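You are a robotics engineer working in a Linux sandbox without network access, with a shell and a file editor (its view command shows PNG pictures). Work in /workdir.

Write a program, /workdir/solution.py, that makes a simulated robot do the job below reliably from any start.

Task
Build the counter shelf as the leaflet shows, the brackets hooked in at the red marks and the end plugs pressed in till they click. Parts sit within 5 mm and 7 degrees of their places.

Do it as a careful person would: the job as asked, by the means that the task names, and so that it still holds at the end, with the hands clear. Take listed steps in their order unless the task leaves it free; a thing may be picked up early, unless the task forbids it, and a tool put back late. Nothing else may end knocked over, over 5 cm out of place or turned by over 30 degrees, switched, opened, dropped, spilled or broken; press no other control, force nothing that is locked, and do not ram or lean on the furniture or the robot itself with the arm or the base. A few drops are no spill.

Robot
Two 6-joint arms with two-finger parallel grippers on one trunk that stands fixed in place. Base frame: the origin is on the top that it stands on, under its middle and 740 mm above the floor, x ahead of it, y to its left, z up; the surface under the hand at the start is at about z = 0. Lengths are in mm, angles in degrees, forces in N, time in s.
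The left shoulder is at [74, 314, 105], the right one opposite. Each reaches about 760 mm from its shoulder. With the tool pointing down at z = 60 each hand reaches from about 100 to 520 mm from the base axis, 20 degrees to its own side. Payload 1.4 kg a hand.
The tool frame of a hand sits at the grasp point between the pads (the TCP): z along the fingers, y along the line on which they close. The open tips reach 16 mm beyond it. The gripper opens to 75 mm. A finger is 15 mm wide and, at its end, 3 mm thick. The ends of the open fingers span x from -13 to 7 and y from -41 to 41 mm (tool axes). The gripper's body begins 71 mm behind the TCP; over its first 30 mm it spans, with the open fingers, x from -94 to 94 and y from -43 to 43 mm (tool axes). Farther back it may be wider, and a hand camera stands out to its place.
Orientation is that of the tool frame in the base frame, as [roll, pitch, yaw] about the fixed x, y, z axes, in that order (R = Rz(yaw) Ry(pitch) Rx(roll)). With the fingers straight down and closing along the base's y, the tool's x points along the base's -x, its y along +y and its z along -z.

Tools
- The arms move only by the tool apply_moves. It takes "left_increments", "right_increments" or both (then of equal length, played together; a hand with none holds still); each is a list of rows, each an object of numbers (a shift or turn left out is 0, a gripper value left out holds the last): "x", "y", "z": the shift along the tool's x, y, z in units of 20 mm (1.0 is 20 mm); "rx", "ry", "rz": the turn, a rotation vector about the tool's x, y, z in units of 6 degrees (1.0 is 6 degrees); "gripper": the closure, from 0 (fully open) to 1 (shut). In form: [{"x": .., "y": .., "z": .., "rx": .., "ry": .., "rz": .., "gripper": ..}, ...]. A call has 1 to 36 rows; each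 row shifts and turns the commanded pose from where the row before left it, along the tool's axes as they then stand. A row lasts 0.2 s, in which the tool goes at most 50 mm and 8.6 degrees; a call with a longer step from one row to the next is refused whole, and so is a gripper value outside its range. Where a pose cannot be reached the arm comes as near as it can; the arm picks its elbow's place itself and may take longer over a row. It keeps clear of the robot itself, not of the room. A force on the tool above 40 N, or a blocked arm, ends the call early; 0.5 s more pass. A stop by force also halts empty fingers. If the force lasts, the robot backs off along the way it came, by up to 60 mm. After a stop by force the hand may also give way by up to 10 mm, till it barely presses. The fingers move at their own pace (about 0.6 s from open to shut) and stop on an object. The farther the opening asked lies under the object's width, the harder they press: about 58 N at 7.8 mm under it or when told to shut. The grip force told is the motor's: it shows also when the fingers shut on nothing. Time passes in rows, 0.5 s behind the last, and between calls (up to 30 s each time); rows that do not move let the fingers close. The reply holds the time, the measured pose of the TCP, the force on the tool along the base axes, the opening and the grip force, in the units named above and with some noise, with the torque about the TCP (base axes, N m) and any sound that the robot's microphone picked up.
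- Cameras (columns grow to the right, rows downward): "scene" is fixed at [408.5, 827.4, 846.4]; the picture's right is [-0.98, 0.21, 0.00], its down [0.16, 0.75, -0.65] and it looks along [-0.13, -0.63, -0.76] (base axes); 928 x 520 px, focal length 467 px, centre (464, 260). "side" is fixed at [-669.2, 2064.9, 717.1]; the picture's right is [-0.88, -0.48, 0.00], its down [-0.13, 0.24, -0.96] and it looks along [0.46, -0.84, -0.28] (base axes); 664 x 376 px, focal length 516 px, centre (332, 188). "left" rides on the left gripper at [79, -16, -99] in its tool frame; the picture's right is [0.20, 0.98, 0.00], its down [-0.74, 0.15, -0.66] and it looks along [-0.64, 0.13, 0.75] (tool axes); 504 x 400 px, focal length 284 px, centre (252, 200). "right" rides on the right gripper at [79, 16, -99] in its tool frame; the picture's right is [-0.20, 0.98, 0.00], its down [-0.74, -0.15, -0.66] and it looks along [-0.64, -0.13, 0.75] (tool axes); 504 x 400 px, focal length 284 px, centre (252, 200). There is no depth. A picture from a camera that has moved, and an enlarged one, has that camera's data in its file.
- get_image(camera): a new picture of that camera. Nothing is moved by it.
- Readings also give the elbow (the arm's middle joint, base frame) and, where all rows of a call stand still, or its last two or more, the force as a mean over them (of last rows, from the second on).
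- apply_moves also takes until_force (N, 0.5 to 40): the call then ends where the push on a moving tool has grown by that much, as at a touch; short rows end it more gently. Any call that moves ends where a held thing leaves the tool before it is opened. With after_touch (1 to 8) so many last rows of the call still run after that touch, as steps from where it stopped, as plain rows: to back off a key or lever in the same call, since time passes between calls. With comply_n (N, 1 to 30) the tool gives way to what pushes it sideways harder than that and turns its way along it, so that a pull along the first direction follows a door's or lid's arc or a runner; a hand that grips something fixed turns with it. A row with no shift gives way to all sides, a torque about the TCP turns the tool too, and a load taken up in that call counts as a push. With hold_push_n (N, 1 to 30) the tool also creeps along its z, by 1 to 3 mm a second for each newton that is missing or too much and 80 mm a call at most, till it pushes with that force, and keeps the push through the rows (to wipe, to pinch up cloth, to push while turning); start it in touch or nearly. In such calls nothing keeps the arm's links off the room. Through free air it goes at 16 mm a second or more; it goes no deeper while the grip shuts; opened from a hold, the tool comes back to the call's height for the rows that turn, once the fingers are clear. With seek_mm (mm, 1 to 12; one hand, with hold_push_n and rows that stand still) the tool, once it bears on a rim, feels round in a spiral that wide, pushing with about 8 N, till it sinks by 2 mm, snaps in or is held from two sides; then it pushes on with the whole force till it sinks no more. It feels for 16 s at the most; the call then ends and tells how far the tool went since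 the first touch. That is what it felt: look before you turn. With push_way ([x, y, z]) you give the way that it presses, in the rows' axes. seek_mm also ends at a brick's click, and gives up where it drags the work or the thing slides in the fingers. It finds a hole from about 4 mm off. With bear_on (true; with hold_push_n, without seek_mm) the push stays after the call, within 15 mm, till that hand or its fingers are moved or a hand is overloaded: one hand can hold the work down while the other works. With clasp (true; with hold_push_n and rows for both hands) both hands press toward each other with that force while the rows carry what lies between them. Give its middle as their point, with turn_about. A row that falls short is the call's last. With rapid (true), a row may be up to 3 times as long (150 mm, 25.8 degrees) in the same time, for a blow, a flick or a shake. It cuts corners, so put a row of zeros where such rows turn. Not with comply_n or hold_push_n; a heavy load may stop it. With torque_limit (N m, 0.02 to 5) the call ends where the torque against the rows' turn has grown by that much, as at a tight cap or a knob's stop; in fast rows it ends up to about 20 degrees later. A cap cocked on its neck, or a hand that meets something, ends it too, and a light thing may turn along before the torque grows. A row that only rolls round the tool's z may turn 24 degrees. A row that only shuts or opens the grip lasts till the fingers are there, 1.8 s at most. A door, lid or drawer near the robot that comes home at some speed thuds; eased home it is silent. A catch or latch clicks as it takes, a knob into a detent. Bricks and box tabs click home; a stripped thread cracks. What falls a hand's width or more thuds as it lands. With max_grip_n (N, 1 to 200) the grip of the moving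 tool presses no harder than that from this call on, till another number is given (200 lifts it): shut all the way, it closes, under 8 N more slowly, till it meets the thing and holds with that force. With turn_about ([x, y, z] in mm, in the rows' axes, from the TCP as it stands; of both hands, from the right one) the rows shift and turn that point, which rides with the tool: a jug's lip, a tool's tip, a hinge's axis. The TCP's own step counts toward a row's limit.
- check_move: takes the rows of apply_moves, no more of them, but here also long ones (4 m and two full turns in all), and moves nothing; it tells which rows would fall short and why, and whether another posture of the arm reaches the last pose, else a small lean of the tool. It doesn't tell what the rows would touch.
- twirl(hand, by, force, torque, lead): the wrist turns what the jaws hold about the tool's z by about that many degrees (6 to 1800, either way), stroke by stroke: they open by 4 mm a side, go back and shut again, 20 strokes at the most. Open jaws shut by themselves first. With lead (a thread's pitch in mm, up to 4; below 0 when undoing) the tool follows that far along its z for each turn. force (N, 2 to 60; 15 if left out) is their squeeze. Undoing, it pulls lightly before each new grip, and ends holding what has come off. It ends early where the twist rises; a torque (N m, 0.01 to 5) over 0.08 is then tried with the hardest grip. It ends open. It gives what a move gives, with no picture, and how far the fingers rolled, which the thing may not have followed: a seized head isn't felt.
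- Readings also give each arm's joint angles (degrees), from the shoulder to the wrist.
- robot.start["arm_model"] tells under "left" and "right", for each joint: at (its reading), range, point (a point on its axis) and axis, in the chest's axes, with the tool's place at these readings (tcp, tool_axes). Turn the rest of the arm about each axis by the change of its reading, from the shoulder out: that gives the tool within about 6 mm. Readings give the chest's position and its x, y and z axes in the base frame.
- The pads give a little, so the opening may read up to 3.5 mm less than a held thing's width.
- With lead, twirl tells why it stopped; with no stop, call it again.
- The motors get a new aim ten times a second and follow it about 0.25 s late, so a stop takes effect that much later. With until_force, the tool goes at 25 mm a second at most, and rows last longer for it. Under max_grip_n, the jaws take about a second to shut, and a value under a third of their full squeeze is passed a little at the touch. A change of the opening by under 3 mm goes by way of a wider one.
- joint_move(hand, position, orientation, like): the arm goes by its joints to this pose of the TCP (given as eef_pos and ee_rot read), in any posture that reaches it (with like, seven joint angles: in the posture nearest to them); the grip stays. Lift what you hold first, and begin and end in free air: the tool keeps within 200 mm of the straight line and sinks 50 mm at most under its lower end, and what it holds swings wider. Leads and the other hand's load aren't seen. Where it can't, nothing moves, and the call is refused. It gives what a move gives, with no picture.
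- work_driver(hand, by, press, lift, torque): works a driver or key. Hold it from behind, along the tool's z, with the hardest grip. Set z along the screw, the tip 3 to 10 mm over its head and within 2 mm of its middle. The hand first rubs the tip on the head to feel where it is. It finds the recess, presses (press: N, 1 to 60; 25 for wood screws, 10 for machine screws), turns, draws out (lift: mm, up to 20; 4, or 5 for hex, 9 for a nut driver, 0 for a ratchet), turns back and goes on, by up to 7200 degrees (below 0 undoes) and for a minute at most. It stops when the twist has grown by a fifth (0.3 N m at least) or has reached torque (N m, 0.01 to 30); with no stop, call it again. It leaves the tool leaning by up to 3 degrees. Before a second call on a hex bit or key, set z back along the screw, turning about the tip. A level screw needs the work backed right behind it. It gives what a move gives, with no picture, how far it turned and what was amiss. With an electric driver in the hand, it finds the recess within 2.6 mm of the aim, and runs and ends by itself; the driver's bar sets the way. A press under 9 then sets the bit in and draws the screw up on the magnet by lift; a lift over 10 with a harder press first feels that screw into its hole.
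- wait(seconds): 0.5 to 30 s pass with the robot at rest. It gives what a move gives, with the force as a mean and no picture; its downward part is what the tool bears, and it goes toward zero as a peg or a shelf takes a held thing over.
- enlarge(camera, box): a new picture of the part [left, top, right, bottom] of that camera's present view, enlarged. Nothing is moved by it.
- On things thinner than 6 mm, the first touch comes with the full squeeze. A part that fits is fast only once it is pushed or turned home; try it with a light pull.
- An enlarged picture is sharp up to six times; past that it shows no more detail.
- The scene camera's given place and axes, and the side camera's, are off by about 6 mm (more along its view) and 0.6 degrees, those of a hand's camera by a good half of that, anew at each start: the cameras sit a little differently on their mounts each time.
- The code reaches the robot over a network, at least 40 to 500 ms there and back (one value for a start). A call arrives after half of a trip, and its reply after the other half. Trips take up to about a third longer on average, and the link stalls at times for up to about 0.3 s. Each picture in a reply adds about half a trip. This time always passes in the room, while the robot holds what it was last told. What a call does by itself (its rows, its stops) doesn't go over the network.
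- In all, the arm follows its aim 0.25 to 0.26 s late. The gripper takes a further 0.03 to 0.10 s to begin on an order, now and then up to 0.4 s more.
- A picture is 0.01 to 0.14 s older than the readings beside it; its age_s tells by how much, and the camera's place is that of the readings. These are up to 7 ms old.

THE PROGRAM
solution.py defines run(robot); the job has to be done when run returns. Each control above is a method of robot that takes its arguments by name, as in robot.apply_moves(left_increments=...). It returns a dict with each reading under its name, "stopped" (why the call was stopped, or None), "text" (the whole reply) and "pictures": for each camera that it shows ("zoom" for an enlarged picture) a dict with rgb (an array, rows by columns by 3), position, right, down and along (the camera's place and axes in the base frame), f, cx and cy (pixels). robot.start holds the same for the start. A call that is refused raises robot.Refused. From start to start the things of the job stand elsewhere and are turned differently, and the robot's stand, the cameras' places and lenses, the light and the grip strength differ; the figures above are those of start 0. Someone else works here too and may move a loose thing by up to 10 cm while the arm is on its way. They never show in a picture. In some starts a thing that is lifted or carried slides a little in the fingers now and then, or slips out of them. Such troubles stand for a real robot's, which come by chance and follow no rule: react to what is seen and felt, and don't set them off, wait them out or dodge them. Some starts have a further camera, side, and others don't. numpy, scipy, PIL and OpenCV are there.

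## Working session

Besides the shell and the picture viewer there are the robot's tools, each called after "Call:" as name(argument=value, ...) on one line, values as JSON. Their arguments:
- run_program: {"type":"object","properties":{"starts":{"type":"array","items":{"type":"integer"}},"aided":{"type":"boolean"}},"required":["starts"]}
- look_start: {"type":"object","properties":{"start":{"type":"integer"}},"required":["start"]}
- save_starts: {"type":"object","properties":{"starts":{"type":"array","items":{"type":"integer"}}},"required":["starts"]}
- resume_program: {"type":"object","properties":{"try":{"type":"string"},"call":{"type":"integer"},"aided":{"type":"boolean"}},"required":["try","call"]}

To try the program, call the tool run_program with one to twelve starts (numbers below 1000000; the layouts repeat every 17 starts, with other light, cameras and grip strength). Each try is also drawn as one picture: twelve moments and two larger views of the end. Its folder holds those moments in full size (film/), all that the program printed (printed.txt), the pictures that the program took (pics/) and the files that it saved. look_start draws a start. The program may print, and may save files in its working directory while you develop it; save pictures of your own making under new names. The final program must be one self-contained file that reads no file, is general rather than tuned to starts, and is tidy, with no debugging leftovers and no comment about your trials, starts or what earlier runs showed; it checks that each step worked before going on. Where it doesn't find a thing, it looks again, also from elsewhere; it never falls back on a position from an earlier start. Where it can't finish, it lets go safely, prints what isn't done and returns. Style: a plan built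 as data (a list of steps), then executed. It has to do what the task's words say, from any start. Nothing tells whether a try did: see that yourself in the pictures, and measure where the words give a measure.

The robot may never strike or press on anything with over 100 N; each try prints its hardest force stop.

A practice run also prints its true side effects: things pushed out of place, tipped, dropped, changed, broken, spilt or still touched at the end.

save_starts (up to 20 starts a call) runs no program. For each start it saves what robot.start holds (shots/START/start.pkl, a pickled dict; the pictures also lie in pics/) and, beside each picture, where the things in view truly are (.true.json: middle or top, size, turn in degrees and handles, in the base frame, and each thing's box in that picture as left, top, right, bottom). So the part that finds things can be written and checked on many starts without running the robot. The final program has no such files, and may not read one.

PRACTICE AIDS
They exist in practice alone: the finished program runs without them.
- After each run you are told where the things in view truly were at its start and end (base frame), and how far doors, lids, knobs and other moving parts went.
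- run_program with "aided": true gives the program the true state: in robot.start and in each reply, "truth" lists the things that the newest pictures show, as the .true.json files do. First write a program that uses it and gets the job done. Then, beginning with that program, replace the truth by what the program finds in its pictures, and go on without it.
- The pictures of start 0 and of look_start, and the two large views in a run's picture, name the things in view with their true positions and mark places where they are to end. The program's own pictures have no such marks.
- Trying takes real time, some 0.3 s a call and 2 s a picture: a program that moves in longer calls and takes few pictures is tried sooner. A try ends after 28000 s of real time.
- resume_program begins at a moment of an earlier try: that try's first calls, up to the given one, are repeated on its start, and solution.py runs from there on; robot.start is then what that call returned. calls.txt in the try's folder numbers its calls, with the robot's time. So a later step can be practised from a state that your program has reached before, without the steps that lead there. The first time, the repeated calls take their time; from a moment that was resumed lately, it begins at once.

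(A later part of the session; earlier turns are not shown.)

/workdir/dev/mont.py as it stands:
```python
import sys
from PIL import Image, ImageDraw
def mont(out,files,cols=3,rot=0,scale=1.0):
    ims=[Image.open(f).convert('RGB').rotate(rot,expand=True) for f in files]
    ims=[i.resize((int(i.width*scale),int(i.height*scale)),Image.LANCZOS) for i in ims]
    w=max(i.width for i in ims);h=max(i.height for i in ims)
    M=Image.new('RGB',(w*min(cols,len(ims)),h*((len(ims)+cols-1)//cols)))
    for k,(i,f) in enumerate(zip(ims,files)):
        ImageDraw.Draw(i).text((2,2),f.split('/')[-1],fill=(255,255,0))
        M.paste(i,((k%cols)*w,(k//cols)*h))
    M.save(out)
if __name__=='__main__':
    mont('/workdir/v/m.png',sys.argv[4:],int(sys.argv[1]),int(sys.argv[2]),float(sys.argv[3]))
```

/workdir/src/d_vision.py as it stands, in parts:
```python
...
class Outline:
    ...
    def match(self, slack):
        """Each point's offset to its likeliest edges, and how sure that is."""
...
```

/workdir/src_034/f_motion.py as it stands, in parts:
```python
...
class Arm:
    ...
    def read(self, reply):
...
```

```bash
cd /workdir; for s in 137 140 141 143 144 145 148 150; do echo "## $s"; grep "=====\|why\|drag\|Error\|STOPPED" runs/034_start$s/log.txt | grep -v "===== .* 0$" | cut -c1-125; done; python3 - <<'E'
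import re,glob,collections,numpy as np
T=collections.defaultdict(list)
for r in sorted(glob.glob('/workdir/runs/03[34]_start*')):
    L=open(r+'/log.txt').read().split('\n');cur=None;out=[]
    for l in L:
        m=re.match(r'\s*(\d+) c\d+ ===== (.*) (\d+)$',l)
        if m: cur=m[2]
        if ' first [' in l: T[cur].append(r[-3:])
for k,v in T.items(): print(k,len(v),len(set(v)),[(a,n) for a,n in collections.Counter(v).items() if n>2])
E
```

```text
## 137
 1024 c587 ===== upper left bracket 1
 1391 c812 ===== upper board 1
## 140
 1397 c915 ===== left plug 1
 1461 c966 drag right [-0.5 -0.3 -0.8] [141.5 -261.6 11.4] [-0.0 0.0 0.0] [7.7 87.7 0.0]
 1493 c978    why Lost ['plug'] ['fit_part', 'fetch']
 1500 c984 ===== right plug 1
 1550 c1012    why Barred [''] ['fit_part', 'fetch', 'take', 'pick', 'glide', 'play', 'play']
 1552 c1016 ===== right plug 2
 1684 c1105    why Barred [''] ['fit_part', 'run', 'push_in', 'back_out', 'glide', 'line', 'within_range']
 1697 c1111 ===== right plug 3
 1730 c1126    why Lost ['plug'] ['fit_part', 'fetch']
 1739 c1134 ===== right plug 4
 1816 c1169    why Lost ['plug'] ['fit_part', 'fetch']
 1824 c1177 ===== right plug 5
## 141
  265 c84 STOPPED apply_moves stopped in row 25 (right hand): the held thing left the tool; the commanded pose is now the mea
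 1034 c595    why Failed [''] ['fit_part', 'park', 'go', 'route']
 1311 c760    why Barred [''] ['fit_part', 'park', 'go', 'play', 'play']
 1371 c791 ===== upper right bracket 1
 1492 c858 ===== upper board 1
## 143
## 144
  651 c423 drag right [0.3 -0.1 -1.0] [387.5 -309.9 24.4] [-0.0 -0.0 -4.0] [-35.5 6.3 0.0]
  682 c437    why Lost ['rail'] ['fit_part', 'fetch']
  689 c445 ===== lower rail 1
  737 c472 drag right [0.1 -0.3 -0.9] [392.3 -309.2 25.4] [0.1 0.4 -4.0] [-55.1 9.7 0.0]
  767 c486    why Lost ['rail'] ['fit_part', 'fetch']
  773 c492 ===== lower rail 2
 1038 c679 STOPPED apply_moves stopped in row 11 (right hand): the held thing left the tool; the commanded pose is now the me
 1038 c679    why Lost ['bracket'] ['fit_part', 'run', 'approach', 'go', 'play', 'play', 'send', 'call']
 1051 c691 ===== upper right bracket 1
 1330 c885    why Lost ['rail'] ['fit_part', 'fetch', 'take', 'pick', 'reach_for']
 1334 c891 ===== upper rail 1
 1409 c931 ===== upper rail 2
 1425 c940    why Lost ['rail'] ['fit_part', 'fetch', 'take', 'hand_over', 'reach_for']
 1431 c946 ===== upper rail 3
 1462 c968 ===== upper rail 4
 1574 c1054 STOPPED apply_moves stopped in row 13 (left hand): the held thing left the tool; the commanded pose is now the me
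 1574 c1054    why Lost ['plug'] ['fit_part', 'fetch', 'take', 'put_down', 'approach', 'go', 'play', 'play', 'send', 'call']
 1585 c1066 ===== left plug 1
 1723 c1131 ===== left plug 2
 1805 c1197    why Lost ['plug'] ['fit_part', 'fetch', 'take', 'pick', 'grip', 'shut_on']
 1812 c1203 ===== right plug 1
## 145
 1070 c736 drag right [0.2 0.0 -1.0] [381.5 -377.3 12.5] [0.0 -0.0 -0.0] [-4.9 -27.6 0.0]
 1095 c750    why Lost ['rail'] ['fit_part', 'fetch']
 1100 c756 ===== upper rail 1
 1485 c1020 ===== right plug 1
 1553 c1050 ===== right plug 2
## 148
  524 c357    why Failed [''] ['fit_part', 'run']
  531 c363 ===== lower left bracket 1
 1315 c945    why Lost ['rail'] ['fit_part', 'fetch', 'take', 'hand_over', 'reach_for']
 1323 c951 ===== upper rail 1
 1496 c1076 ===== left plug 1
## 150
  600 c339 ===== lower board 1
 1085 c694    why Failed [''] ['fit_part', 'run']
 1092 c700 ===== upper right bracket 1
 1245 c830    why Failed [''] ['fit_part', 'run']
 1251 c836 ===== upper right bracket 2
 1742 c1157 STOPPED apply_moves stopped in row 20 (right hand): the held thing left the tool; the commanded pose is now the m
 1742 c1157    why Lost ['plug'] ['fit_part', 'fetch', 'take', 'put_down', 'approach', 'go', 'play', 'play', 'send', 'call']
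 1758 c1167 ===== right plug 1
left upright 21 20 []
right upright 20 20 []
lower left bracket 27 20 [('148', 6)]
lower right bracket 68 20 [('130', 41), ('137', 3), ('141', 3), ('151', 3)]
lower board 22 18 [('120', 3)]
lower rail 18 18 []
upper left bracket 44 18 [('120', 9), ('124', 5), ('142', 13)]
upper right bracket 26 17 [('150', 9)]
upper board 18 17 []
upper rail 18 17 []
left plug 18 16 []
right plug 19 14 [('119', 3)]
```

```bash
cd /workdir; grep -n "def plug_shape" -A8 src/c_parts.py; for p in "142 2021 2048" "142 2179 2277" "144 1540 1574" "150 1700 1742"; do set -- $p; echo "## $p"; awk -v a=$2 -v b=$3 '$1>=a && $1<=b' runs/034_start$1/log.txt | grep " leg \| gap \|slid\|lift\|STOPPED" | tail -7 | cut -c1-150; done; awk '$1>=2058 && $1<=2180' runs/034_start142/log.txt | grep " try " | sort -k11 -n -r | awk '{print}' | sort -t']' -k3 | cut -c1-100 | awk '$(NF-1)>0.45' | head -20
```

```text
57:def plug_shape():
58-    """Its origin is the middle of its head's underside."""
59-    return Shape([(box(12.9, 9.9, (0, 14)), GREY, 1.5), (layers((9.5, 6.5, 0), (9.5, 6.5, -8), (8.3, 5.3, -10)), GREY, 0)])
60-
61-
62-def tray_shape(side):
63-    """Its y runs away from the robot; side is 1 for the left tray and -1 for the right one."""
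64-    boxes = [box(110, 170, (0, 8))]
65-    for s in (-1, 1):
## 142 2021 2048
 2021 c1496 leg right [0.0 -0.5 18.0] [0.0 0.1 -1.0] [0.0 -1.0 -0.1] 25.80 0.69 18.00 0.00
 2039 c1508 gap 25.00 25.80
 2043 c1510 lift [-2.6 -0.9 -1.0 -0.0 0.6 -0.1]
 2043 c1511 slid [0.0 -1.9 1.6 0.0 -0.0 0.1]
 2043 c1511 leg left [0.0 1.6 18.9] [0.0 -0.8 -0.6] [0.0 0.6 -0.8] 25.80 0.47 18.00 0.00
 2048 c1513 STOPPED apply_moves stopped in row 14 (right hand): the held thing left the tool; the commanded pose is now the measured one
## 142 2179 2277
 2226 c1585 slid [0.4 -0.0 -0.1 -0.1 0.8 0.0]
 2226 c1585 leg left [0.0 -4.6 18.9] [0.0 0.8 -0.6] [0.0 -0.6 -0.8] 25.80 0.49 18.00 0.00
 2237 c1589 slid [-0.8 0.1 1.0 0.1 1.1 -0.1]
 2269 c1607 gap 25.00 25.80
 2273 c1609 lift [-0.8 1.6 1.8 0.1 -0.1 -0.1]
 2273 c1610 slid [-0.0 -1.9 0.0 -0.8 0.0 0.0]
 2277 c1612 STOPPED apply_moves stopped in row 14 (left hand): the held thing left the tool; the commanded pose is now the measured one
## 144 1540 1574
 1546 c1037 leg left [0.0 -2.5 17.4] [0.0 0.4 -0.9] [0.0 -0.9 -0.4] 25.80 0.65 18.00 0.00
 1564 c1049 gap 25.10 25.80
 1568 c1051 lift [-0.7 -1.9 -1.7 -0.3 0.4 -0.2]
 1568 c1052 slid [0.0 0.4 0.3 -0.5 -0.0 -0.0]
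 1568 c1052 leg left [0.0 -4.6 18.9] [0.0 0.8 -0.6] [0.0 -0.6 -0.8] 25.80 0.49 18.00 0.00
 1574 c1054 STOPPED apply_moves stopped in row 13 (left hand): the held thing left the tool; the commanded pose is now the measured one
## 150 1700 1742
 1705 c1139 leg right [0.0 -1.4 14.8] [0.0 -0.3 -1.0] [0.0 1.0 -0.3] 25.80 0.71 18.00 0.00
 1726 c1151 gap 25.00 25.80
 1730 c1153 lift [-1.3 0.6 -0.3 0.1 0.6 0.0]
 1730 c1154 slid [0.1 0.1 0.2 -0.9 -0.1 -0.1]
 1730 c1154 leg right [0.0 1.6 18.9] [0.0 -0.8 -0.6] [0.0 0.6 -0.8] 25.80 0.47 18.00 0.00
 1742 c1157 STOPPED apply_moves stopped in row 20 (right hand): the held thing left the tool; the commanded pose is now the measured one
 2156 c1561 try plug [370.0 -121.7 260.7] [0.3 0.0 1.0] 86.68 0.73 1
```

```bash
cd /workdir; cat src/g_xsurvey.py
```

```text
# ---------------------------------------------------------------------------
# Finding things: many placings of a shape are tried against several pictures
# ---------------------------------------------------------------------------

# count: how many there are; reach: the mm by which a first guess may be off; tries: how many guesses that takes;
# proof: the share of its edges that must show; probes: points of it that are grey; zone: for the large things, the
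# least and the most of x, y and yaw
Stock = collections.namedtuple("Stock", "count reach tries proof probes zone", defaults=[None, None])
STOCK = {"left tray": Stock(1, 12, 12000, 0.45, grid(0, (-140, 140), 8), ((230, 100, -125), (500, 700, -55))),
         "right tray": Stock(1, 12, 12000, 0.45, grid(0, (-140, 140), 8), ((230, -650, -125), (500, -50, -55))),
         "plinth": Stock(1, 9, 25000, 0.48, grid((-SOCKET_X, SOCKET_X), SOCKET_Y, 45), ((120, -220, 0), (400, 320, 360))),
         "upright": Stock(2, 8, 30000, 0.55), "board": Stock(2, 10, 30000, 0.55), "rail": Stock(2, 8, 10000, 0.55),
         "bracket": Stock(4, 7, 30000, 0.56), "plug": Stock(2, 4, 40000, 0.64)}


def holders(kind, tray):
    """Where a tray's holders would keep the parts of a kind."""
    s = 1 if tray == "left tray" else -1
    return {"upright": [shift(78 * s, -140, 28) @ turn(x=-90)],
            "board": [pose((-83 * s, 0, 56), rot(120 * unit((-1, s, -s))))],
            "rail": [shift(-25 * s, 20, 18) @ turn(z=90)],
            "bracket": [shift(25 * s, y, 56) for y in (-20, 135)]}.get(kind, [])


@functools.cache
def loaded(tray):
    """The shape of a tray with the two large parts in it."""
    pieces, marks = [piece for piece in SHAPES[tray].pieces if piece[0][:, 2].max() < 16], []
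    for kind in ("upright", "board"):
        (T,) = holders(kind, tray)
        pieces += [(apply(T, corners), *rest) for corners, *rest in SHAPES[kind].pieces]
        marks += [(apply(T, outline), T[:3, :3] @ normal, colour) for outline, normal, colour in SHAPES[kind].marks if colour]
    return Shape(pieces, marks)


@functools.cache
def rests(kind):
    """The poses in which a part can lie on a level surface, its middle over the origin."""
    shape, found = SHAPES[kind], [np.eye(4)] * (kind != "board")
    hull, middle = ConvexHull(shape.corners), shape.skin.mean(0)
    for plane in np.unique(hull.equations.round(3), axis=0):
        foot = middle - (plane[:3] @ middle + plane[3] + 0.2) * plane[:3]
        if (hull.equations[:, :3] @ foot + hull.equations[:, 3]).max() < 0 and norm(foot - middle) < 30:
            if all(T[2, :3] @ plane[:3] > -0.99 for T in found):
                found.append(inv(frame((0, 0, 0), -plane[:3], (0.3, 1, 0.2))))
    return [shift(*-apply(T, shape.centre)[:2], -apply(T, shape.corners)[:, 2].min()) @ T for T in found]


def bulk(shape):
    """Points all over a shape and within it."""
    return np.vstack([shell(shape), 0.55 * shell(shape) + np.r_[0.45 * shape.centre, 0]])


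def spun(T, twists, centre):
    """Poses turned about a point of theirs and shifted."""
    R, pivot = Rotation.from_rotvec(np.radians(twists[:, 3:])).as_matrix(), T[:, :3, :3] @ centre + T[:, :3, 3]
    result = T.copy()
    result[:, :3, :3] = R @ T[:, :3, :3]
    result[:, :3, 3] = pivot + twists[:, :3] - result[:, :3, :3] @ centre
    return result


def settled(shape, T, bodies):
    """Lets a shape come to rest on some bodies from each of many poses: it rocks till its middle gets no lower."""
    cell, middles, R = 3, T[:, :3, :3] @ shape.centre + T[:, :3, 3], np.float32(T[:, :3, :3])
    low, high = (np.percentile(middles[:, :2], share, axis=0) + margin for share, margin in ((1, -shape.radius), (99, shape.radius)))
    ranges = [np.arange(a, b, cell) for a, b in zip(low, high)]
    ground, eye = np.dstack(np.meshgrid(*ranges, [0], indexing="ij")).reshape(-1, 3), np.array([300, 0, 1e6])
    blockers = screens(bodies)
    relief = np.concatenate([norm(part - eye) - first_hit(eye, part, blockers) for part in np.array_split(ground, 20)])
    relief = np.float32(relief.reshape(len(ranges[0]), -1))
    points = np.float32(np.vstack([shape.corners, shape.point[::len(shape.point) // 40], shape.skin[:int(shape.radius)]]) - shape.centre)
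    levers = np.array([norm(np.cross(points, axis)).mean() for axis in np.eye(3)])
    heights, places = np.full(len(T), np.inf), np.float32((middles[:, :2, None] - low[:, None]) / cell + 0.5)
    for size in np.r_[0, np.geomspace(0.25, 0.006, 40)] * shape.radius:
        tries = R @ np.float32(Rotation.from_rotvec(size / levers * RANDOM.standard_normal((len(T), 3))).as_matrix())
        p = (tries.reshape(-1, 3) @ points.T).reshape(len(T), 3, -1)
        at = (p[:, :2] / cell + places).astype(np.int32)
        height = (relief.ravel().take(at[:, 0] * relief.shape[1] + at[:, 1], mode="clip") - p[:, 2]).max(1)
        R[height < heights], heights = tries[height < heights], np.minimum(height, heights)
    T = np.tile(np.eye(4), (len(T), 1, 1))
    T[:, :3, :3] = Rotation.from_matrix(R).as_matrix()
    T[:, :3, 3] = np.c_[middles[:, :2], heights] - T[:, :3, :3] @ shape.centre
    return T


class Shot:
    """A view that is kept, with the robot as it stood in it."""

    STEP, FAR = 4, 3000

    def __init__(self, view, robot):
        self.view, self.noted = view, []
        self.robot = [Body(b.name, b.shape, inv(view.camera.pose) @ b.pose, view.camera) for b in robot]
        columns, rows = np.meshgrid(*(np.arange(0, n, self.STEP) + self.STEP / 2 - 0.5 for n in view.size))
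        self.rays = np.dstack([(np.dstack([columns, rows]) - view.centre) / view.f, np.ones(rows.shape)])
        self.depth = np.full(rows.shape, self.FAR, np.float32)

    def shadow(self, body):
        """The depth at which a body stands in each part of the picture."""
        C, depth = self.view.camera.pose, np.full_like(self.depth, self.FAR)
        for corners, planes in zip((p[0] for p in body.shape.pieces), solids([body])):
            pixels, depths = self.view.project(apply(body.pose, corners))
            if depths.max() > 1:
                (left, top), (right, bottom) = np.clip([pixels.min(0) / self.STEP, pixels.max(0) / self.STEP + 1], 0, 999).astype(int)
                rays, part = self.rays[top:bottom, left:right], depth[top:bottom, left:right]
                own = planes @ C
                slope = np.tensordot(own[:, :3], rays, (1, 2)) + 1e-9
                at = -own[:, 3, None, None] / slope
                enters, leaves = np.where(slope < 0, at, -np.inf).max(0), np.where(slope > 0, at, np.inf).min(0)
                part[:] = np.where((enters < leaves) & (enters > 0), np.minimum(part, enters), part)
        return depth

    def screen(self, things):
        """Takes note of what is known to stand in the picture."""
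        for body in [b for b in self.robot + things if b not in self.noted]:
            self.depth = np.minimum(self.depth, self.shadow(body))
            if body.name not in ("link", "finger"):
                self.view.claim(Outline(self.view, body, screens(self.robot + things), 9000))
            self.noted.append(body)

    def locate(self, p, slack):
        """For points in the camera's frame (3 x ...): their places in the picture's maps, and which of them show."""
        view, z = self.view, np.maximum(p[2], 1)
        u, v = ((p[k] * (view.f / z) + np.float32(view.centre[k] + 0.5)).astype(np.int32) for k in (0, 1))
        shown = (u >= 2) & (u < view.size[0] - 2) & (v >= 2) & (v < view.size[1] - 2)
        shown &= z < self.depth.ravel().take(v // self.STEP * self.depth.shape[1] + u // self.STEP, mode="clip") + slack
        return v * view.size[0] + u, shown

    def tint(self, points, colour):
        """How well points agree with a colour, and which of them show."""
        at, shown = self.locate(apply(inv(self.view.camera.pose), points).T, 6)
        return self.view.colour[colour].ravel().take(at, mode="clip") / 255, shown

    def rate(self, shape, T, count, reach):
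        """For each pose of a shape: how much of it shows, and how much of that lies on edges and has its colour."""
        view, f4 = self.view, np.float32
        M = (inv(view.camera.pose) @ T).astype(f4)
        R, t = M[:, :3, :3].transpose(1, 0, 2), M[:, :3, 3].T[:, :, None]
        eye = -(R * t).sum(0)
        long = np.nonzero(shape.length > min(8, 1.5 * reach))[0]
        k = long[np.linspace(0, len(long) - 1, count).astype(int)]
        p, way = R @ shape.point[k].T.astype(f4) + t, R @ shape.way[k].T.astype(f4)
        front1, front2 = (eye @ n[k].T.astype(f4) > (n * shape.point)[k].sum(1).astype(f4) for n in (shape.n1, shape.n2))
        du, dv = (way[j] - p[j] / np.maximum(p[2], 1) * way[2] for j in (0, 1))
        layer = (np.arctan2(du, -dv) * f4(BINS / np.pi) + f4(BINS + 0.5)).astype(np.int32) % BINS
        at, shown = self.locate(p, 3 + reach)
        shown &= view.claimed.ravel().take(at, mode="clip") == 0
        scale = view.f / np.maximum(M[:, 2, 3:], 60)
        weight = np.where(front1 & front2, f4(0.45), front1 | front2) * shown * np.minimum(np.hypot(du, dv), 1)
        distance = view.distance.ravel().take(layer * view.size.prod() + at, mode="clip") / (3 + 2 * reach * scale)
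        near = (weight / (1 + distance * distance)).sum(1)
        k = slice(count // 2)
        at, shown = self.locate(R @ shape.skin[k].T.astype(f4) + t, 3 + reach)
        shown &= eye @ shape.skin_normal[k].T.astype(f4) > (shape.skin_normal * shape.skin)[k].sum(1).astype(f4)
        tint = shown * np.where(shape.skin_colour[k] == RED, f4(3), f4(1))
        hue = (view.colour.ravel().take(shape.skin_colour[k] * view.size.prod() + at, mode="clip") * tint).sum(1) / 255
        worth = np.minimum(scale[:, 0] * shape.radius / 25, 1) / count
        return worth * weight.sum(1), worth * near * (0.25 + 0.75 * (hue + 0.7) / (tint.sum(1) + 1))


def rating(shots, shape, T, count, reach):
    """By how much poses of a shape agree with the shots, beyond chance."""
    shown, agreed = np.zeros((2, len(T)))
    middles = T[:, :3, :3] @ shape.centre + T[:, :3, 3]
    for shot in shots:
        pixels, depth = shot.view.project(middles)
        index = np.nonzero(shot.view.shows(pixels, -0.5 * shape.radius * shot.view.f / np.maximum(depth, 100)[:, None]))[0]
        for part in np.array_split(index, 1 + len(index) * count // 100000) if len(index) else ():
            more = shot.rate(shape, T[part], count, reach)
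            shown[part], agreed[part] = shown[part] + more[0], agreed[part] + more[1]
    return (agreed - (0.2 + 0.014 * reach) * shown) / (shown + 0.4) ** 0.7


def distinct(shape, T, scores, apart, count, crowd):
    """The best poses that differ by some mm, with no more than a crowd of them in one spot."""
    order = np.argsort(-scores)[:12000]
    ends = np.vstack([shape.centre, shape.centre + np.diag(np.ptp(shape.corners, axis=0)) / 2])
    marks = (T[order, :3, :3] @ ends.T + T[order, :3, 3:]).transpose(2, 1, 0).astype(np.float32)
    room, kept = np.full(len(order), crowd), []
    while (room > 0).any() and len(kept) < count:
        kept.append((room > 0).argmax())
        away = abs(marks - marks[:, :, kept[-1], None]).max(1)
        room -= (away[0] < 12 + 0.2 * shape.radius) + crowd * (away.max(0) <= apart)
    return order[kept]


@functools.cache
def likenesses(shape):
    """The turns of a shape that leave it looking much the same."""
    middle = shape.skin.mean(0)
    axes = np.linalg.eigh(np.cov(shape.skin.T))[1] if shape.radius > 30 else np.eye(3)
    size = np.ptp(shape.corners @ axes, axis=0)
    turns = [R for R in Rotation.create_group("O").as_matrix() if np.trace(R) < 2.9 and (abs(R) @ size / size).max() < 1.4]
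    return np.array([pose(middle, axes @ R @ axes.T) @ shift(*-middle) for R in turns])


def search(shots, shape, T, reach, merit, wobble, spots=18):
    """The best placings of a shape and their scores. The most promising of many poses climb, from coarse to fine."""
    points, count, size = 36, 260, np.ptp(shape.corners, axis=0)
    T = T[distinct(shape, T, rating(shots, shape, T, points, reach) + merit(T, reach), reach, count, count // spots)]
    while reach > 0.8:
        spread = 0.55 * reach * np.r_[1, 1, wobble, np.degrees(np.r_[wobble, wobble, 1] / shape.radius)]
        twists = spread * RANDOM.standard_normal((len(T), 7000 // count, 6))
        twists[:, :6], points, reach = 0, min(points + 12, 110), 0.75 * reach
        twists[:, 1:6, :3] = RANDOM.normal(0, 0.12 * size.max(), (len(T), 5, 1)) * T[:, None, :3, size.argmax()]
        tries = spun(np.repeat(T, twists.shape[1], 0), twists.reshape(-1, 6), shape.centre)
        best = np.argsort(-rating(shots, shape, tries, points, reach).reshape(len(T), -1))[:, :4]
        mean = spun(T, np.take_along_axis(twists, best[..., None], 1).mean(1), shape.centre)
        T = np.stack([mean, tries[best[:, 0] + twists.shape[1] * np.arange(len(T))]], 1).reshape(-1, 4, 4)
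        scores = rating(shots, shape, T, points, reach) + merit(T, reach)
        better = scores.reshape(-1, 2).argmax(1) + np.arange(0, len(T), 2)
        count = max(50, int(0.7 * count))
        best = better[distinct(shape, T[better], scores[better], reach, count, max(5, count // spots))]
        T, scores = T[best], scores[best]
        leaders = distinct(shape, T, scores, 1, 8, 1)
        if reach > 1.5 and wobble > 0.3:
            T = np.vstack([T, *(T[leaders[:2 + 20 // len(likenesses(shape))], None] @ likenesses(shape))])
    return T[leaders], scores[leaders]


class Survey:
    """Looks around with all cameras till every thing is found; lost ones are sought first where they last were."""

    def __init__(self, world):
        self.world, self.lost, self.shots, self.hunches, self.checked = world, world.lost, [], [], []
        self.points = grid(range(60, 631, 30), range(-720, 781, 30), 20)
        self.points[:, 2] += self.levels(self.points)
        self.covered, self.round = np.zeros(len(self.points)), 0

    def missing(self):
        return [kind for kind, stock in STOCK.items() if len(self.world.find(kind)) < stock.count]

    def likelihood(self, points, kinds):
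        """How likely it is that a missing thing of these kinds lies at each of some points. A tray brings half the kit."""
        def around(middle, x, y):
            return np.exp(-0.5 * (((points - middle)[:, :2] / (x, y)) ** 4).sum(1))

        world = self.world
        zones = [np.array(STOCK[kind].zone)[:, :2] for kind in kinds if STOCK[kind].zone]
        value = 0.01 + sum(2 * around((*zone.mean(0), 0), *np.ptp(zone, axis=0) / 2.5) for zone in zones)
        trays = [b.middle for b in world.things if b.name in TRAYS]
        for tray in trays:
            own = collections.Counter(b.name for b in world.things if norm(b.origin - tray) <= norm(b.origin - trays).min())
            lacking = any(own[kind] < STOCK[kind].count / 2 for kind in kinds if not STOCK[kind].zone)
            value += around(tray - (15, 0, 0), 260, 200) * (1 if lacking and not self.lost else 0.08)
< truncated lines 247-351 >
...ces[:, 2].copy(), 0
            spin = Rotation.from_euler("z", yaws[:, None], degrees=True)
            odds = np.prod([self.tinted(places + spin.apply(probe), GREY) ** 2 for probe in stock.probes], 0)
        else:
            odds = self.likelihood(self.points, [kind]) * np.where(self.covered > 0, 1, 0.4 * bool(self.lost))
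            if spots is None:
                places = RANDOM.choice(self.points, count, p=odds / odds.sum()) + RANDOM.uniform(-15, 15, (count, 3))
            else:
                places = RANDOM.choice(spots, stock.tries) + RANDOM.normal(0, 0.25 * shape.radius, (stock.tries, 3))
            count = len(places)
            yaws, places[:, 2] = RANDOM.uniform(0, 360, count), self.levels(places)
            rest = RANDOM.integers(len(poses), size=count) * ((kind != "plug") | (RANDOM.random(count) < 0.4))
            odds = self.tinted(places + (poses[:, :3, :3] @ shape.centre + poses[:, :3, 3])[rest], shape.skin_colour[0]) ** 5
            odds *= 1 + 6 * self.bareness(places)
        k = np.argsort(RANDOM.exponential(size=count) / odds)[:stock.tries]
        T = spun(poses[rest[k]], np.column_stack([places[k], np.zeros((len(k), 2)), yaws[k]]), shape.centre)
        return np.vstack([T, self.tumbled(kind, T[:6000])]) if not stock.zone and (self.lost or self.round > 3) else T

    def tumbled(self, kind, T):
        """Poses in which a part may have fallen to rest on other things, around some others. A long one keeps its heading."""
        shape, world, count = SHAPES[kind], self.world, len(T)
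        middles, T = T[:, :3, :3] @ shape.centre + T[:, :3, 3], T.copy()
        T[::2] = spun(T[::2], RANDOM.normal(0, (0, 0, 0, 60, 60, 60), (len(T[::2]), 6)), shape.centre)
        anchors = [b.anchor for b in self.lost if b.name == kind and b.anchor is not None and shape.radius > 100]
        for k, anchor in enumerate(anchors):
            own = slice(k, 2 * count // 3, len(anchors))
            along = anchor[:3, np.ptp(shape.corners, axis=0).argmax()]
            rolls = np.outer(RANDOM.uniform(-180, 180, len(T[own])), np.r_[0, 0, 0, along])
            T[own] = spun(spun(np.tile(anchor, (len(rolls), 1, 1)), rolls, shape.centre), RANDOM.normal(0, (0, 0, 0, 0, 0, 18), rolls.shape), shape.centre)
            middles[own] = RANDOM.normal(apply(anchor, shape.centre), 50, (len(rolls), 3))
        T[:, :3, 3] = middles - T[:, :3, :3] @ shape.centre
        around = [world.plates, *(b for b in world.things if b.name not in ("upright", "plug") or not world.is_built(b))]
        around = around + [world.room] if shape.radius > 100 else [b for b in around if b.name != "leaflet"]
        low = [b for b in around if apply(b.pose, b.shape.corners)[:, 2].min() < 60]
        return settled(shape, T, around) if low == around else np.vstack([settled(shape, T[::2], around), settled(shape, T[1::2], low)])

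    def oddness(self, kind, middles):
        """How far some places are, from 0 to 1, from where the missing parts of a kind can have got to since they fell."""
        anchors = [b.anchor for b in self.lost if b.name == kind]
        if len(anchors) < STOCK[kind].count - len(self.world.find(kind)) or any(anchor is None for anchor in anchors):
            return np.zeros(len(middles))
        away = np.min([norm((middles - apply(anchor, SHAPES[kind].centre))[:, :2]) for anchor in anchors], 0)
        return np.clip((away - 110 - 0.3 * SHAPES[kind].radius) / 120, 0, 1)

    def bear_out(self, bodies, shots, wide=False):
        for shot in shots:
            self.world.belief.fit(shot.view, bodies, self.world.things + shot.robot, tries=1500, count=2, wide=wide)

    def views(self, body):
        """Each view with what may hide a thing in it."""
        return [(shot.view, screens([b for b in self.world.things if b is not body] + shot.robot)) for shot in self.shots]

    def face_up(self, rail):
        """Turns a rail over if its pegs show on the other side of the bar."""
        over = rail.pose @ FLIPS["rail"][1]
        bar, votes = solids([rail])[:1], []
        ground = solids([self.world.table, *(b for b in self.world.things if b.name in FIXTURES)])
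        for T in (rail.pose, over):
            pegs, vote = apply(T, grid((-PEG_X, PEG_X), (-1, 1), (-3, -5))), 0
            for shot in self.shots:
                eye, (tint, shown) = shot.view.camera.pose[:3, 3], shot.tint(pegs, GREEN)
                apart = ~hidden(eye, 2 * pegs - eye, (bar - (0, 0, 0, 1.5), np.array([[*rail.middle, 130]])))
                vote += (tint - 0.4) @ (shown & apart)
            sunk = -clearance(np.c_[pegs, np.zeros(len(pegs))][None], np.eye(4), ground)[0]
            votes.append(vote + 0.5 * T[2, 2] - len(self.shots) * np.clip(sunk - 2, 0, 3))
        note("pegs", np.array(votes))
        if votes[1] > votes[0]:
            rail.pose = over

    def find_tray(self, kind):
        """Looks for a loaded tray in the newest shot, whose camera may still be well off."""
        world, shot = self.world, self.shots[-1]
        wobble = 0.1 if shot.view.camera is world.camera else 0.6
        found = search([shot], loaded(kind), self.guesses(kind), STOCK[kind].reach, lambda T, reach: 0, wobble)
        for T, score in list(zip(*found))[:2]:
            start = world.belief.snapshot()
            bodies = [world.add(kind, level(*T[:2, 3], 0, heading(T)), (15, 15, 0.3, 0.1, 0.1, 2.5))]
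            for part in ("upright", "board"):
                bodies.append(world.add(part, holders(part, kind)[0], (1, 0.4), bodies[0]))
            self.bear_out(bodies, [shot])
            verdicts = [self.verdict(b, [shot]) for b in bodies]
            note("tray", kind, bodies[0].middle, heading(T), score, np.array(verdicts))
            if all(good for _, good in verdicts[1:]) and np.mean([v[0] for v in verdicts]) > 0.5:
                self.bear_out(bodies, self.shots[-2::-1], wide=True)
                for body in bodies[1:]:
                    world.belief.attach(body, None)
                return
            for body in bodies:
                world.remove(body)
            world.belief.restore(start)

    def find_leaflet(self):
        """It stands between the trays, just before the wall. Its print is too easily taken for edges to tell about the cameras."""
        world = self.world
        for body in world.find("leaflet"):
            world.remove(body)
        x, y, _ = np.mean([b.middle for b in world.things if b.name in TRAYS], 0)
        leaflet = world.add("leaflet", level(x + 130, y, 0, -90), (8, 8, 0.3, 0.1, 0.1, 1.5))
        start = world.belief.snapshot()
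        self.bear_out([leaflet], self.shots)
        fitted = leaflet.pose
        world.belief.restore(start)
        leaflet.pose = fitted
        note("leaflet", leaflet.middle, heading(leaflet.pose), *self.verdict(leaflet, self.shots))
        world.set_wall()

    def candidates(self, kind):
        """Poses in which a missing thing seems to lie. For the small parts the best spots are searched again."""
        world, stock, shape = self.world, STOCK[kind], SHAPES[kind]
        earlier = np.reshape([b.pose for b in self.lost if b.name == kind], (-1, 4, 4))
        stowed = np.reshape([b.pose @ H for b in world.things if b.name in TRAYS for H in holders(kind, b.name)], (-1, 4, 4))

        def merit(T, reach):
            """A thing mostly stands upright on something; a patch of its colour amid bare table speaks for it."""
            middles = T[:, :3, :3] @ shape.centre + T[:, :3, 3]
            room = clearance(bulk(shape), T, solids([world.table, *world.things]), 10.0) if len(T) < 1000 else 0
            there = (abs(T[:, None] - earlier)[:, :, :3].max(3).max(2) < 4).any(1)
            return ((0.12 + 0.07 * self.bareness(middles)) * self.tinted(middles, shape.pieces[0][1]) + 0.04 * (T[:, 2, 2] > 0.9)
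                    - 0.03 * np.maximum(0, abs(room) - 1 - 0.5 * reach) * ~there - 0.15 * self.oddness(kind, middles))

        T, scores = search(self.shots, shape, np.vstack([self.guesses(kind), earlier, stowed]), stock.reach, merit, 0.1 if stock.zone else 0.6)
        if kind in ("bracket", "plug"):
            best = T[:stock.count - len(world.find(kind)) + 1]
            more = self.guesses(kind, best[:, :3, :3] @ shape.centre + best[:, :3, 3])
            more = search(self.shots, shape, more, 0.7 * stock.reach, merit, 0.6, len(best) + 1)
            T, scores = np.vstack([T, more[0]]), np.r_[scores, more[1]]
        vacant = [H for H in stowed if all(norm(b.middle - apply(H, shape.centre)) > 30 for b in world.find(kind))]
        return [T[k] for k in distinct(shape, T, scores, 3, stock.count + 6, 3) if scores[k] > 0.16] + vacant

    def place(self, kind, T):
        """Adds a thing, fitted to the shots. One that seems to rest on the table is taken to."""
        shape, spread = SHAPES[kind], (1.5, 2)
        up = max((rest[2, :3] for rest in rests(kind)), key=lambda up: up @ T[2, :3])
        flat = nudged(T, np.r_[0, 0, 0, np.degrees(np.cross(T[:3, :3] @ up, (0, 0, 1)))], apply(T, shape.centre))
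        height = apply(flat, shape.corners)[:, 2].min()
        if STOCK[kind].zone or (up @ T[2, :3] > 0.985 and height < 4.5):
            T, spread = shift(z=-height) @ flat, (3, 3, 0.3, 0.1, 0.1, 1) if STOCK[kind].zone else (1.5, 1.5, 0.5, 0.7, 0.7, 2)
        body = self.world.add(kind, T, spread)
        self.bear_out([body], self.shots)
        if kind == "rail":
            self.face_up(body)
        if kind in ("board", "upright"):
            body.pose = body.pose @ turned_over(body, FLIPS[kind], self.views(body))[0]
            self.world.belief.loosen(body, (1.5, 0.7), keep=0)
            self.bear_out([body], self.shots[-3:])
        return body

    def adopt(self, body):
        """Takes a thing that was found for the nearest one of its kind that was lost."""
        for lost in sorted((b for b in self.lost if b.name == body.name), key=lambda b: norm(b.middle - body.middle))[:1]:
            body.anchor, body.origin, body.strayed = lost.anchor, lost.origin, True
            self.lost.remove(lost)

    def trial(self, kind, T):
        """How well a thing at a pose is borne out and how likely it is there, from how many places, and the thing as fitted."""
        world = self.world
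        start, body = world.belief.snapshot(), self.place(kind, T)
        share, good = self.verdict(body, self.shots)
        if kind == "board":
            borne, shown = tally(body, self.views(body))
            note("tally", share, borne, shown)
            share = min(share, 0.4 + 2 * borne / (shown + 40))
        world.remove(body)
        world.belief.restore(start)
        share *= 1 - 0.25 * (clearance(shell(body.shape), body.pose, solids([world.table, *world.things]))[0] > 4.5)
        errors = sum(b.name == kind and abs(b.pose - body.pose)[:3].max(0) @ (9, 9, 9, 1) < 10 for b in world.errors)
        share -= 0.2 * self.oddness(kind, body.middle[None])[0] + 0.05 * min(errors, 3)
        note("try", kind, body.middle, body.pose[2, :3], heading(body.pose, 1), share, good)
        return share, good, body

    def rivals(self, body):
        """Other poses in which a thing would look much the same."""
        shape = body.shape
        yield from body.pose @ likenesses(shape) if body.name in ("bracket", "upright") else ()
        for side in (-1, 1) if shape.radius > 100 and body.name != "plinth" else ():
            slides = shifts(np.outer(side * np.arange(20, 100), np.eye(3)[np.ptp(shape.corners, axis=0).argmax()]))
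            T = body.pose @ np.vstack([slides @ flip for flip in FLIPS.get(body.name, [np.eye(4)])])
            yield T[rating(self.shots, shape, T, 300, 2).argmax()]
        for rest in rests(body.name) if body.name in ("bracket", "plug") else ():
            places = RANDOM.normal(body.middle, 2 + 0.05 * shape.radius, (1500, 3))
            twists = np.c_[places[:, :2], self.levels(places), 0 * places[:, :2], RANDOM.uniform(0, 360, 1500)]
            T = spun(np.tile(rest, (1500, 1, 1)), twists, shape.centre)
            yield T[rating(self.shots, shape, T, 70, 1.5).argmax()]

    def find(self, kind):
        """Adds the things of a kind that two shots bear out; a doubtful one is kept as a hunch."""
        world, stock, spots = self.world, STOCK[kind], []
        trials = sorted((self.trial(kind, T) for T in self.candidates(kind)), key=lambda trial: -trial[0])
        for share, _, body in list(trials):
            if len(spots) <= stock.count - len(world.find(kind)) and all(norm(body.middle - spot) > 20 for spot in spots):
                spots.append(body.middle)
                trials += [self.trial(kind, T) for T in self.rivals(body)] if 0.36 < share < 0.8 else []
        taken, floors = [], solids([b for b in world.things if b.name in FIXTURES[:3]])
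        floors[..., 3] -= 20 * (floors[..., 2] < -0.9)
        for share, good, body in sorted(trials, key=lambda trial: -trial[0]):
            others = np.vstack([floors, solids([b for b in world.things + taken if b.name not in FIXTURES])])
            if kind in self.missing() and clearance(bulk(body.shape), body.pose, others)[0] > -3 - 0.4 * self.round:
                if share > stock.proof * (1 - 0.015 * self.round) + 0.025 * max(0, 5 - self.round) * bool(self.lost) and good > 1:
                    self.adopt(self.place(kind, body.pose))
                elif share > 0.7 * stock.proof:
                    taken.append(body)
                    checks = sum(norm(body.middle - middle) < 15 for middle in self.checked)
                    self.hunches.append((share / stock.proof - 0.25 * checks, kind, body.middle))

    def complete(self, rounds=10):
        """Gives whether all things are found."""
        world = self.world
        try:
            for self.round in range(rounds):
                for look in (self.look_from_afar, self.look_from_near):
                    look()
                    for kind in TRAYS if not world.find("leaflet") else ():
                        if kind in self.missing():
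                            self.find_tray(kind)
                if (not world.find("leaflet") or (self.round == 2 and not world.find("plinth"))) and not set(TRAYS) & set(self.missing()):
                    self.find_leaflet()
                for promise, _, middle in sorted((h for h in self.hunches if h[1] in self.missing()), key=lambda h: -h[0])[:2]:
                    if promise > 0.7 + 0.2 * (self.round < 4):
                        self.check(middle)
                if self.round >= (1 if self.lost else 2) and world.find("leaflet"):
                    self.hunches = []
                    for kind in self.missing():
                        self.find(kind)
                    if not self.missing():
                        break
        finally:
            for shot in list(self.shots):
                self.discard(shot)
            world.belief.cov[:len(world.first_doubt), :len(world.first_doubt)] += 0.02 * world.first_doubt
        return not self.missing()
```

```bash
cd /workdir; awk '$1>=972 && $1<=1474' runs/034_start142/log.txt | grep -v "  mv \|  pic\|turns\|tally\|re-found" | cut -c1-120 | awk 'NR<=75'; echo ...; awk '$1>=1346 && $1<=1474' runs/034_start142/log.txt | grep -v "  mv \|  pic\|turns\|tally\|re-found" | cut -c1-120
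```

```text
  972 c658 CHECKPOINT 7 cpu 191.62
  972 c658 ===== upper left bracket 0
  972 c658 [606.6 399.2 6.5] inf inf []
  972 c658 [470.5 -246.9 35.1] 3.24 0.04 ['right', 'left', 'right']
  972 c658 leg right [0.0 -67.0 -7.1] [0.0 0.2 -1.0] [0.0 -1.0 -0.2] 13.60 0.97 18.00 0.00
  984 c664 pre [-1.2 3.6 20.5 1.4 0.4 -0.4]
  989 c667 pre [0.2 -0.4 1.8 -0.0 0.5 -0.1]
  994 c669 at [0.4 0.3 -1.9 0.1 -0.0 0.0]
  995 c670 gap 12.80 13.60
  998 c672 lift [-2.7 -1.0 -2.0 0.0 0.5 -0.1]
  998 c673 slid [-0.1 -0.6 0.9 0.2 -0.2 0.1]
  998 c673 leg left [0.0 -6.0 -12.0] [0.0 0.0 1.0] [0.0 -1.0 0.0] 13.60 0.92 18.00 0.00
 1005 c676 slid [-0.1 -0.6 0.8 -0.2 -0.1 -0.0]
 1008 c678 offer [-2.0 -2.2 1.7 0.5 -0.6 -0.5]
 1014 c682 pre [6.3 53.2 9.2 -0.2 0.2 0.7]
 1020 c685 pre [2.1 3.1 -0.2 -0.6 -0.1 1.2]
 1025 c687 at [-0.2 -2.0 1.1 -0.0 -0.1 -0.1]
 1028 c689 at [-0.5 -0.2 -0.8 0.1 0.1 0.0]
 1029 c690 gap 13.10 13.60
 1034 c695 back 34.00 [-3.2 -1.4 -2.1 -0.4 -0.3 0.5]
 1034 c696 slid [0.0 -0.2 0.8 1.1 0.3 -0.1]
 1042 c700 leg right [0.0 -81.6 -3.9] [0.0 0.9 -0.3] [0.0 0.3 0.9] 13.60 0.93 18.00 0.00
 1046 c703 slid [0.0 0.5 -0.6 2.9 0.2 -0.1]
 1049 c705 offer [-0.7 0.4 0.4 0.1 0.2 -0.1]
 1054 c708 pre [-20.9 -29.0 0.4 -0.3 -0.5 -0.1]
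 1059 c711 pre [0.0 1.6 -0.4 -0.5 0.1 -0.1]
 1064 c713 at [-1.7 -1.2 -0.7 0.1 -0.1 -0.0]
 1068 c715 at [-1.7 -0.1 -0.5 -0.1 -0.0 0.3]
 1068 c716 gap 12.80 13.60
 1074 c721 back 34.00 [-0.3 0.8 -4.2 0.7 0.9 0.1]
 1074 c722 slid [0.0 -0.0 -0.9 -0.2 0.3 0.1]
 1087 c729 slid [-0.1 0.7 -1.0 0.2 -0.1 -0.1]
 1087 c732 first [2.3 15.6 4.8] doubt [0.2 0.3 0.2]
 1092 c737 miss [2.9 1.3 2.8] doubt [0.2 0.2 0.2]
 1097 c742 miss [0.2 0.8 2.3] doubt [0.2 0.2 0.2]
 1101 c744 miss [0.6 0.9 1.8] doubt [0.5 0.6 1.0]
 1105 c749 stage 1 1 [3.1 7.9 3.0] [-2.9 1.2 -1.9]
 1109 c754 first [0.3 5.2 1.5] doubt [0.2 0.3 0.2]
 1109 c754 watcher False
 1115 c762 miss [1.1 3.0 0.1] doubt [0.2 0.2 0.2]
 1119 c767 miss [0.5 1.4 1.4] doubt [0.2 0.2 0.2]
 1124 c772 stage 1 1 [4.2 8.0 3.7] [-0.7 -0.9 -2.1]
 1128 c777 first [1.7 3.1 1.5] doubt [0.2 0.3 0.2]
 1128 c777 watcher False
 1134 c785 miss [0.9 1.0 1.0] doubt [0.2 0.2 0.2]
 1138 c790 miss [0.7 0.4 0.0] doubt [0.2 0.2 0.2]
 1144 c795 stage 1 1 [3.2 7.8 2.7] [-0.5 -1.8 -1.7]
 1147 c800 first [0.5 3.8 4.7] doubt [0.2 0.3 0.2]
 1147 c800 watcher False
 1153 c808 miss [0.2 1.4 0.6] doubt [0.2 0.2 0.2]
 1158 c813 stage 1 1 [4.9 7.7 3.2] [-3.4 0.7 -1.0]
 1162 c815 FAILED the upper left bracket doesn't go in
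 1162 c815    why Failed [''] ['fit_part', 'run']
 1163 c819 ===== upper left bracket 1
 1163 c819 [302.9 143.1 239.3] 1.91 0.00 ['right']
 1163 c819 leg right [-0.1 -79.5 -5.1] [0.0 0.9 -0.3] [-0.0 0.3 0.9] 13.30 1.00 18.00 0.00
 1169 c824 slid [0.0 -0.3 0.5 -0.2 0.1 -0.1]
 1169 c827 first [3.8 18.0 1.2] doubt [0.2 0.2 0.2]
 1174 c832 miss [2.2 1.3 0.3] doubt [0.2 0.2 0.2]
 1178 c837 miss [0.3 1.4 1.3] doubt [0.2 0.2 0.2]
 1183 c842 stage 1 1 [1.6 7.0 7.9] [-1.6 -0.3 -1.5]
 1187 c847 first [0.7 3.3 1.3] doubt [0.2 0.3 0.2]
 1187 c847 watcher False
 1193 c855 miss [0.6 2.2 2.3] doubt [0.2 0.2 0.2]
 1197 c860 miss [0.0 1.4 1.0] doubt [0.2 0.2 0.2]
 1202 c865 stage 1 1 [4.0 7.9 0.1] [-0.8 -0.2 -2.3]
 1206 c870 first [1.7 2.4 4.6] doubt [0.2 0.3 0.2]
 1206 c870 watcher False
 1211 c878 miss [1.1 1.7 2.1] doubt [0.2 0.2 0.2]
 1215 c883 miss [0.3 0.9 2.1] doubt [0.2 0.2 0.2]
 1219 c885 miss [0.6 0.0 2.5] doubt [0.5 0.6 1.0]
 1224 c890 miss [1.0 0.3 2.5] doubt [0.2 0.2 0.2]
 1229 c892 miss [0.4 0.1 0.1] doubt [0.5 0.6 1.0]
 1233 c897 stage 1 1 [3.0 7.9 0.6] [-0.6 -0.9 -0.5]
 1237 c902 first [0.5 3.2 2.6] doubt [0.2 0.3 0.2]
...
 1346 c1028 ===== upper left bracket 3
 1346 c1028 [302.6 142.4 239.0] 3.91 0.00 ['right', 'left', 'right']
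 1346 c1028 leg right [-0.0 -80.2 -4.6] [0.0 1.0 -0.3] [-0.0 0.3 1.0] 13.30 1.00 18.00 0.00
 1346 c1028 leg left [0.0 -3.9 -18.6] [0.0 -0.3 0.9] [0.0 0.9 0.3] 13.60 0.93 18.00 0.00
 1355 c1033 slid [0.0 -0.3 0.5 -0.0 0.1 -0.1]
 1358 c1035 offer [-0.8 -3.6 1.7 0.4 -0.3 -0.2]
 1362 c1038 pre [-27.9 45.0 -1.3 -0.2 0.1 0.4]
 1368 c1041 pre [0.0 -1.4 -1.3 0.5 0.4 0.0]
 1373 c1043 at [-0.7 -0.4 -0.6 0.1 -0.1 -0.1]
 1374 c1044 gap 12.80 13.60
 1380 c1049 back 34.00 [-0.4 -3.2 -2.4 -0.2 0.4 -0.5]
 1380 c1050 slid [0.1 -1.2 1.9 -1.1 -0.1 -0.0]
 1389 c1054 leg right [0.0 -71.9 -5.0] [0.0 1.0 -0.2] [0.0 -0.2 -1.0] 13.60 0.95 18.00 0.00
 1390 c1057 slid [0.0 -0.2 0.1 0.1 0.1 0.1]
 1393 c1059 offer [0.4 -0.2 -2.1 0.5 -0.1 -0.1]
 1397 c1062 pre [-15.5 -35.6 33.9 -0.3 -1.0 -1.2]
 1403 c1065 pre [1.9 3.2 -2.3 -1.3 0.5 0.0]
 1408 c1067 at [-1.4 0.7 0.7 0.2 -0.2 0.0]
 1409 c1068 gap 12.50 13.60
 1414 c1073 back 34.00 [0.3 0.7 -2.4 0.8 0.0 0.4]
 1414 c1074 slid [-0.0 0.6 0.0 0.1 0.1 -0.4]
 1427 c1081 slid [-0.0 -0.1 0.0 0.1 -0.2 -0.0]
 1427 c1084 first [0.2 13.6 4.7] doubt [0.2 0.3 0.2]
 1432 c1089 miss [4.6 1.8 0.1] doubt [0.2 0.3 0.2]
 1436 c1094 miss [1.3 0.2 2.0] doubt [0.2 0.2 0.2]
 1440 c1096 miss [1.2 0.5 0.4] doubt [0.5 0.7 0.9]
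 1444 c1101 miss [0.1 0.1 2.6] doubt [0.2 0.2 0.2]
 1449 c1103 miss [0.2 0.4 1.1] doubt [0.5 0.7 0.9]
 1454 c1108 stage 1 1 [0.9 1.0 0.3] [-0.4 -0.7 -1.9]
 1458 c1113 stage 2 1 [0.7 0.6 0.0] [-1.3 1.0 3.9]
 1464 c1118 back 34.00 [-2.6 2.1 -4.2 -0.7 -0.1 0.0]
 1464 c1121 final [0.5 0.7 0.1] [-0.1 0.4 0.0 0.1 0.8 -0.1] True
 1474 c1125 CHECKPOINT 8 cpu 255.46
 1474 c1125 ===== upper right bracket 0
 1474 c1125 [605.4 398.8 5.0] inf inf []
 1474 c1125 [605.4 398.8 5.0] inf inf []
 1474 c1125 [605.4 398.8 5.0] inf inf []
 1474 c1125 drag left [0.7 0.0 -0.7] [605.4 398.8 5.0] [-0.0 -0.0 -4.0] [-6.8 -14.5 0.0]
```

```bash
cd /workdir/runs/034_start142; awk '$1>=1128 && $1<=1158' log.txt | cut -c1-130; 
```

```text
 1128 c774     mv r 11 lag [-0.4 0.7 -0.5 -0.6 1.1 -0.9] F [0.1 0.3 -0.7]
 1128 c775   pic300 right 0.6s lef0.7 *upr0.7 boa0.8 boa0.9 rai1.0 bra0.6 pli0.9 *bra0.9
 1128 c776   pic301 right 0.1s upr0.9 *bra0.9
 1128 c777   pic302 scene 0.2s upr0.8 rig0.9 upr0.7 boa1.0 pli0.8 bra0.8 bra0.5 rai1.0 plu0.9
 1128 c777 first [1.7 3.1 1.5] doubt [0.2 0.3 0.2]
 1128 c777 watcher False
 1128 c778   pic303 right 0.2s lef0.7 *upr0.7 boa0.8 boa0.9 pli0.9 *bra0.9 rai1.0 bra0.6
 1128 c779   pic304 right 0.1s upr0.9 *bra0.9
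 1128 c780   pic305 scene 0.2s upr0.8 rig0.9 upr0.7 boa1.0 pli0.7 bra0.8 rai1.0 bra0.6 plu0.9
 1134 c782     mv r 13 lag [-0.5 1.0 -0.5 -0.2 0.9 -0.8] F [0.2 0.8 -0.5]
 1134 c783   pic306 right 0.3s lef0.7 *upr0.7 boa0.8 upr0.4 boa0.9 pli0.9 *bra0.8 rai1.0 bra0.5
 1134 c784   pic307 right 0.1s upr0.9 *bra0.9
 1134 c785   pic308 scene 0.2s upr0.8 rig0.9 upr0.7 boa1.0 pli0.7 bra0.8 rai1.0 bra0.6 plu0.9
 1134 c785 miss [0.9 1.0 1.0] doubt [0.2 0.2 0.2]
 1138 c787     mv r 12 lag [-0.4 0.9 -0.5 -0.3 1.1 -0.8] F [-0.8 0.6 -0.8]
 1138 c788   pic309 right 0.2s lef0.7 *upr0.8 boa0.8 boa0.9 pli0.9 *bra0.8 rai1.0 bra0.6
 1138 c789   pic310 right 0.1s upr0.9 *bra0.9
 1138 c790   pic311 scene 0.2s upr0.8 rig0.8 upr0.7 boa1.0 pli0.7 bra0.8 rai1.0 bra0.6 plu0.9
 1138 c790 miss [0.7 0.4 0.0] doubt [0.2 0.2 0.2]
 1144 c792     mv r 20 lag [0.3 0.5 0.2 -0.4 1.4 -1.0] F [-0.5 -1.8 -1.7]
 1144 c793   pic312 right 0.2s lef0.7 *upr0.6 boa0.8 boa0.9 pli1.0 *bra0.8 rai1.0 bra0.6
 1144 c794   pic313 right 0.1s upr0.9 *bra0.9
 1144 c795   pic314 scene 0.2s rig0.9 upr0.7 boa0.7 pli0.6 bra0.5 bra0.7 rai1.0 plu0.9
 1144 c795 stage 1 1 [3.2 7.8 2.7] [-0.5 -1.8 -1.7]
 1147 c797     mv r 10 lag [-0.5 0.2 -0.3 -0.3 1.3 -1.2] F [-0.1 1.5 -0.2]
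 1147 c798   pic315 right 0.6s lef0.7 *upr0.6 boa0.8 boa0.9 rai1.0 bra0.6 pli0.9 *bra0.9
 1147 c799   pic316 right 0.1s upr0.8 *bra0.9
 1147 c800   pic317 scene 0.2s upr0.7 rig0.9 upr0.7 boa1.0 pli0.6 bra0.8 bra0.9 rai1.0 plu0.9
 1147 c800 first [0.5 3.8 4.7] doubt [0.2 0.3 0.2]
 1147 c800 watcher False
 1147 c801   pic318 right 0.3s lef0.7 *upr0.6 boa0.8 upr0.4 boa0.9 pli1.0 *bra0.9 rai1.0 bra0.6
 1147 c802   pic319 right 0.1s upr0.8 *bra0.9
 1147 c803   pic320 scene 0.2s upr0.8 rig0.9 upr0.7 boa1.0 pli0.7 bra0.8 rai1.0 bra0.7 plu0.9
 1153 c805     mv r 14 lag [-0.5 0.9 -0.3 -0.5 1.1 -0.9] F [-0.7 -1.2 -1.2]
 1153 c806   pic321 right 0.2s lef0.7 *upr0.7 boa0.8 upr0.4 boa0.9 pli0.9 *bra0.8 rai1.0 bra0.6
 1153 c807   pic322 right 0.1s upr0.9 *bra0.9
 1153 c808   pic323 scene 0.2s upr0.8 rig0.9 upr0.7 boa1.0 pli0.7 bra0.8 rai1.0 bra0.7 plu0.9
 1153 c808 miss [0.2 1.4 0.6] doubt [0.2 0.2 0.2]
 1158 c810     mv r 20 lag [0.3 0.9 0.1 -0.5 1.2 -1.3] F [-3.4 0.7 -1.0]
 1158 c811   pic324 right 0.4s lef0.7 *upr0.8 boa0.8 boa0.9 pli1.0 *bra0.7 rai1.0 bra0.5 *bra0.7 *bra0.7
 1158 c812   pic325 right 0.1s upr0.9 *bra0.9
 1158 c813   pic326 scene 0.2s rig0.9 upr0.7 boa0.7 pli0.7 bra0.6 bra0.5 rai1.0 plu0.9
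 1158 c813 stage 1 1 [4.9 7.7 3.2] [-3.4 0.7 -1.0]
```

```bash
cd /workdir/runs/034_start142/o; python3 /workdir/dev/mont.py 3 0 0.85 321.jpg 322.jpg 322r.jpg 324.jpg 325.jpg 325r.jpg
```

```text
(no output)
```

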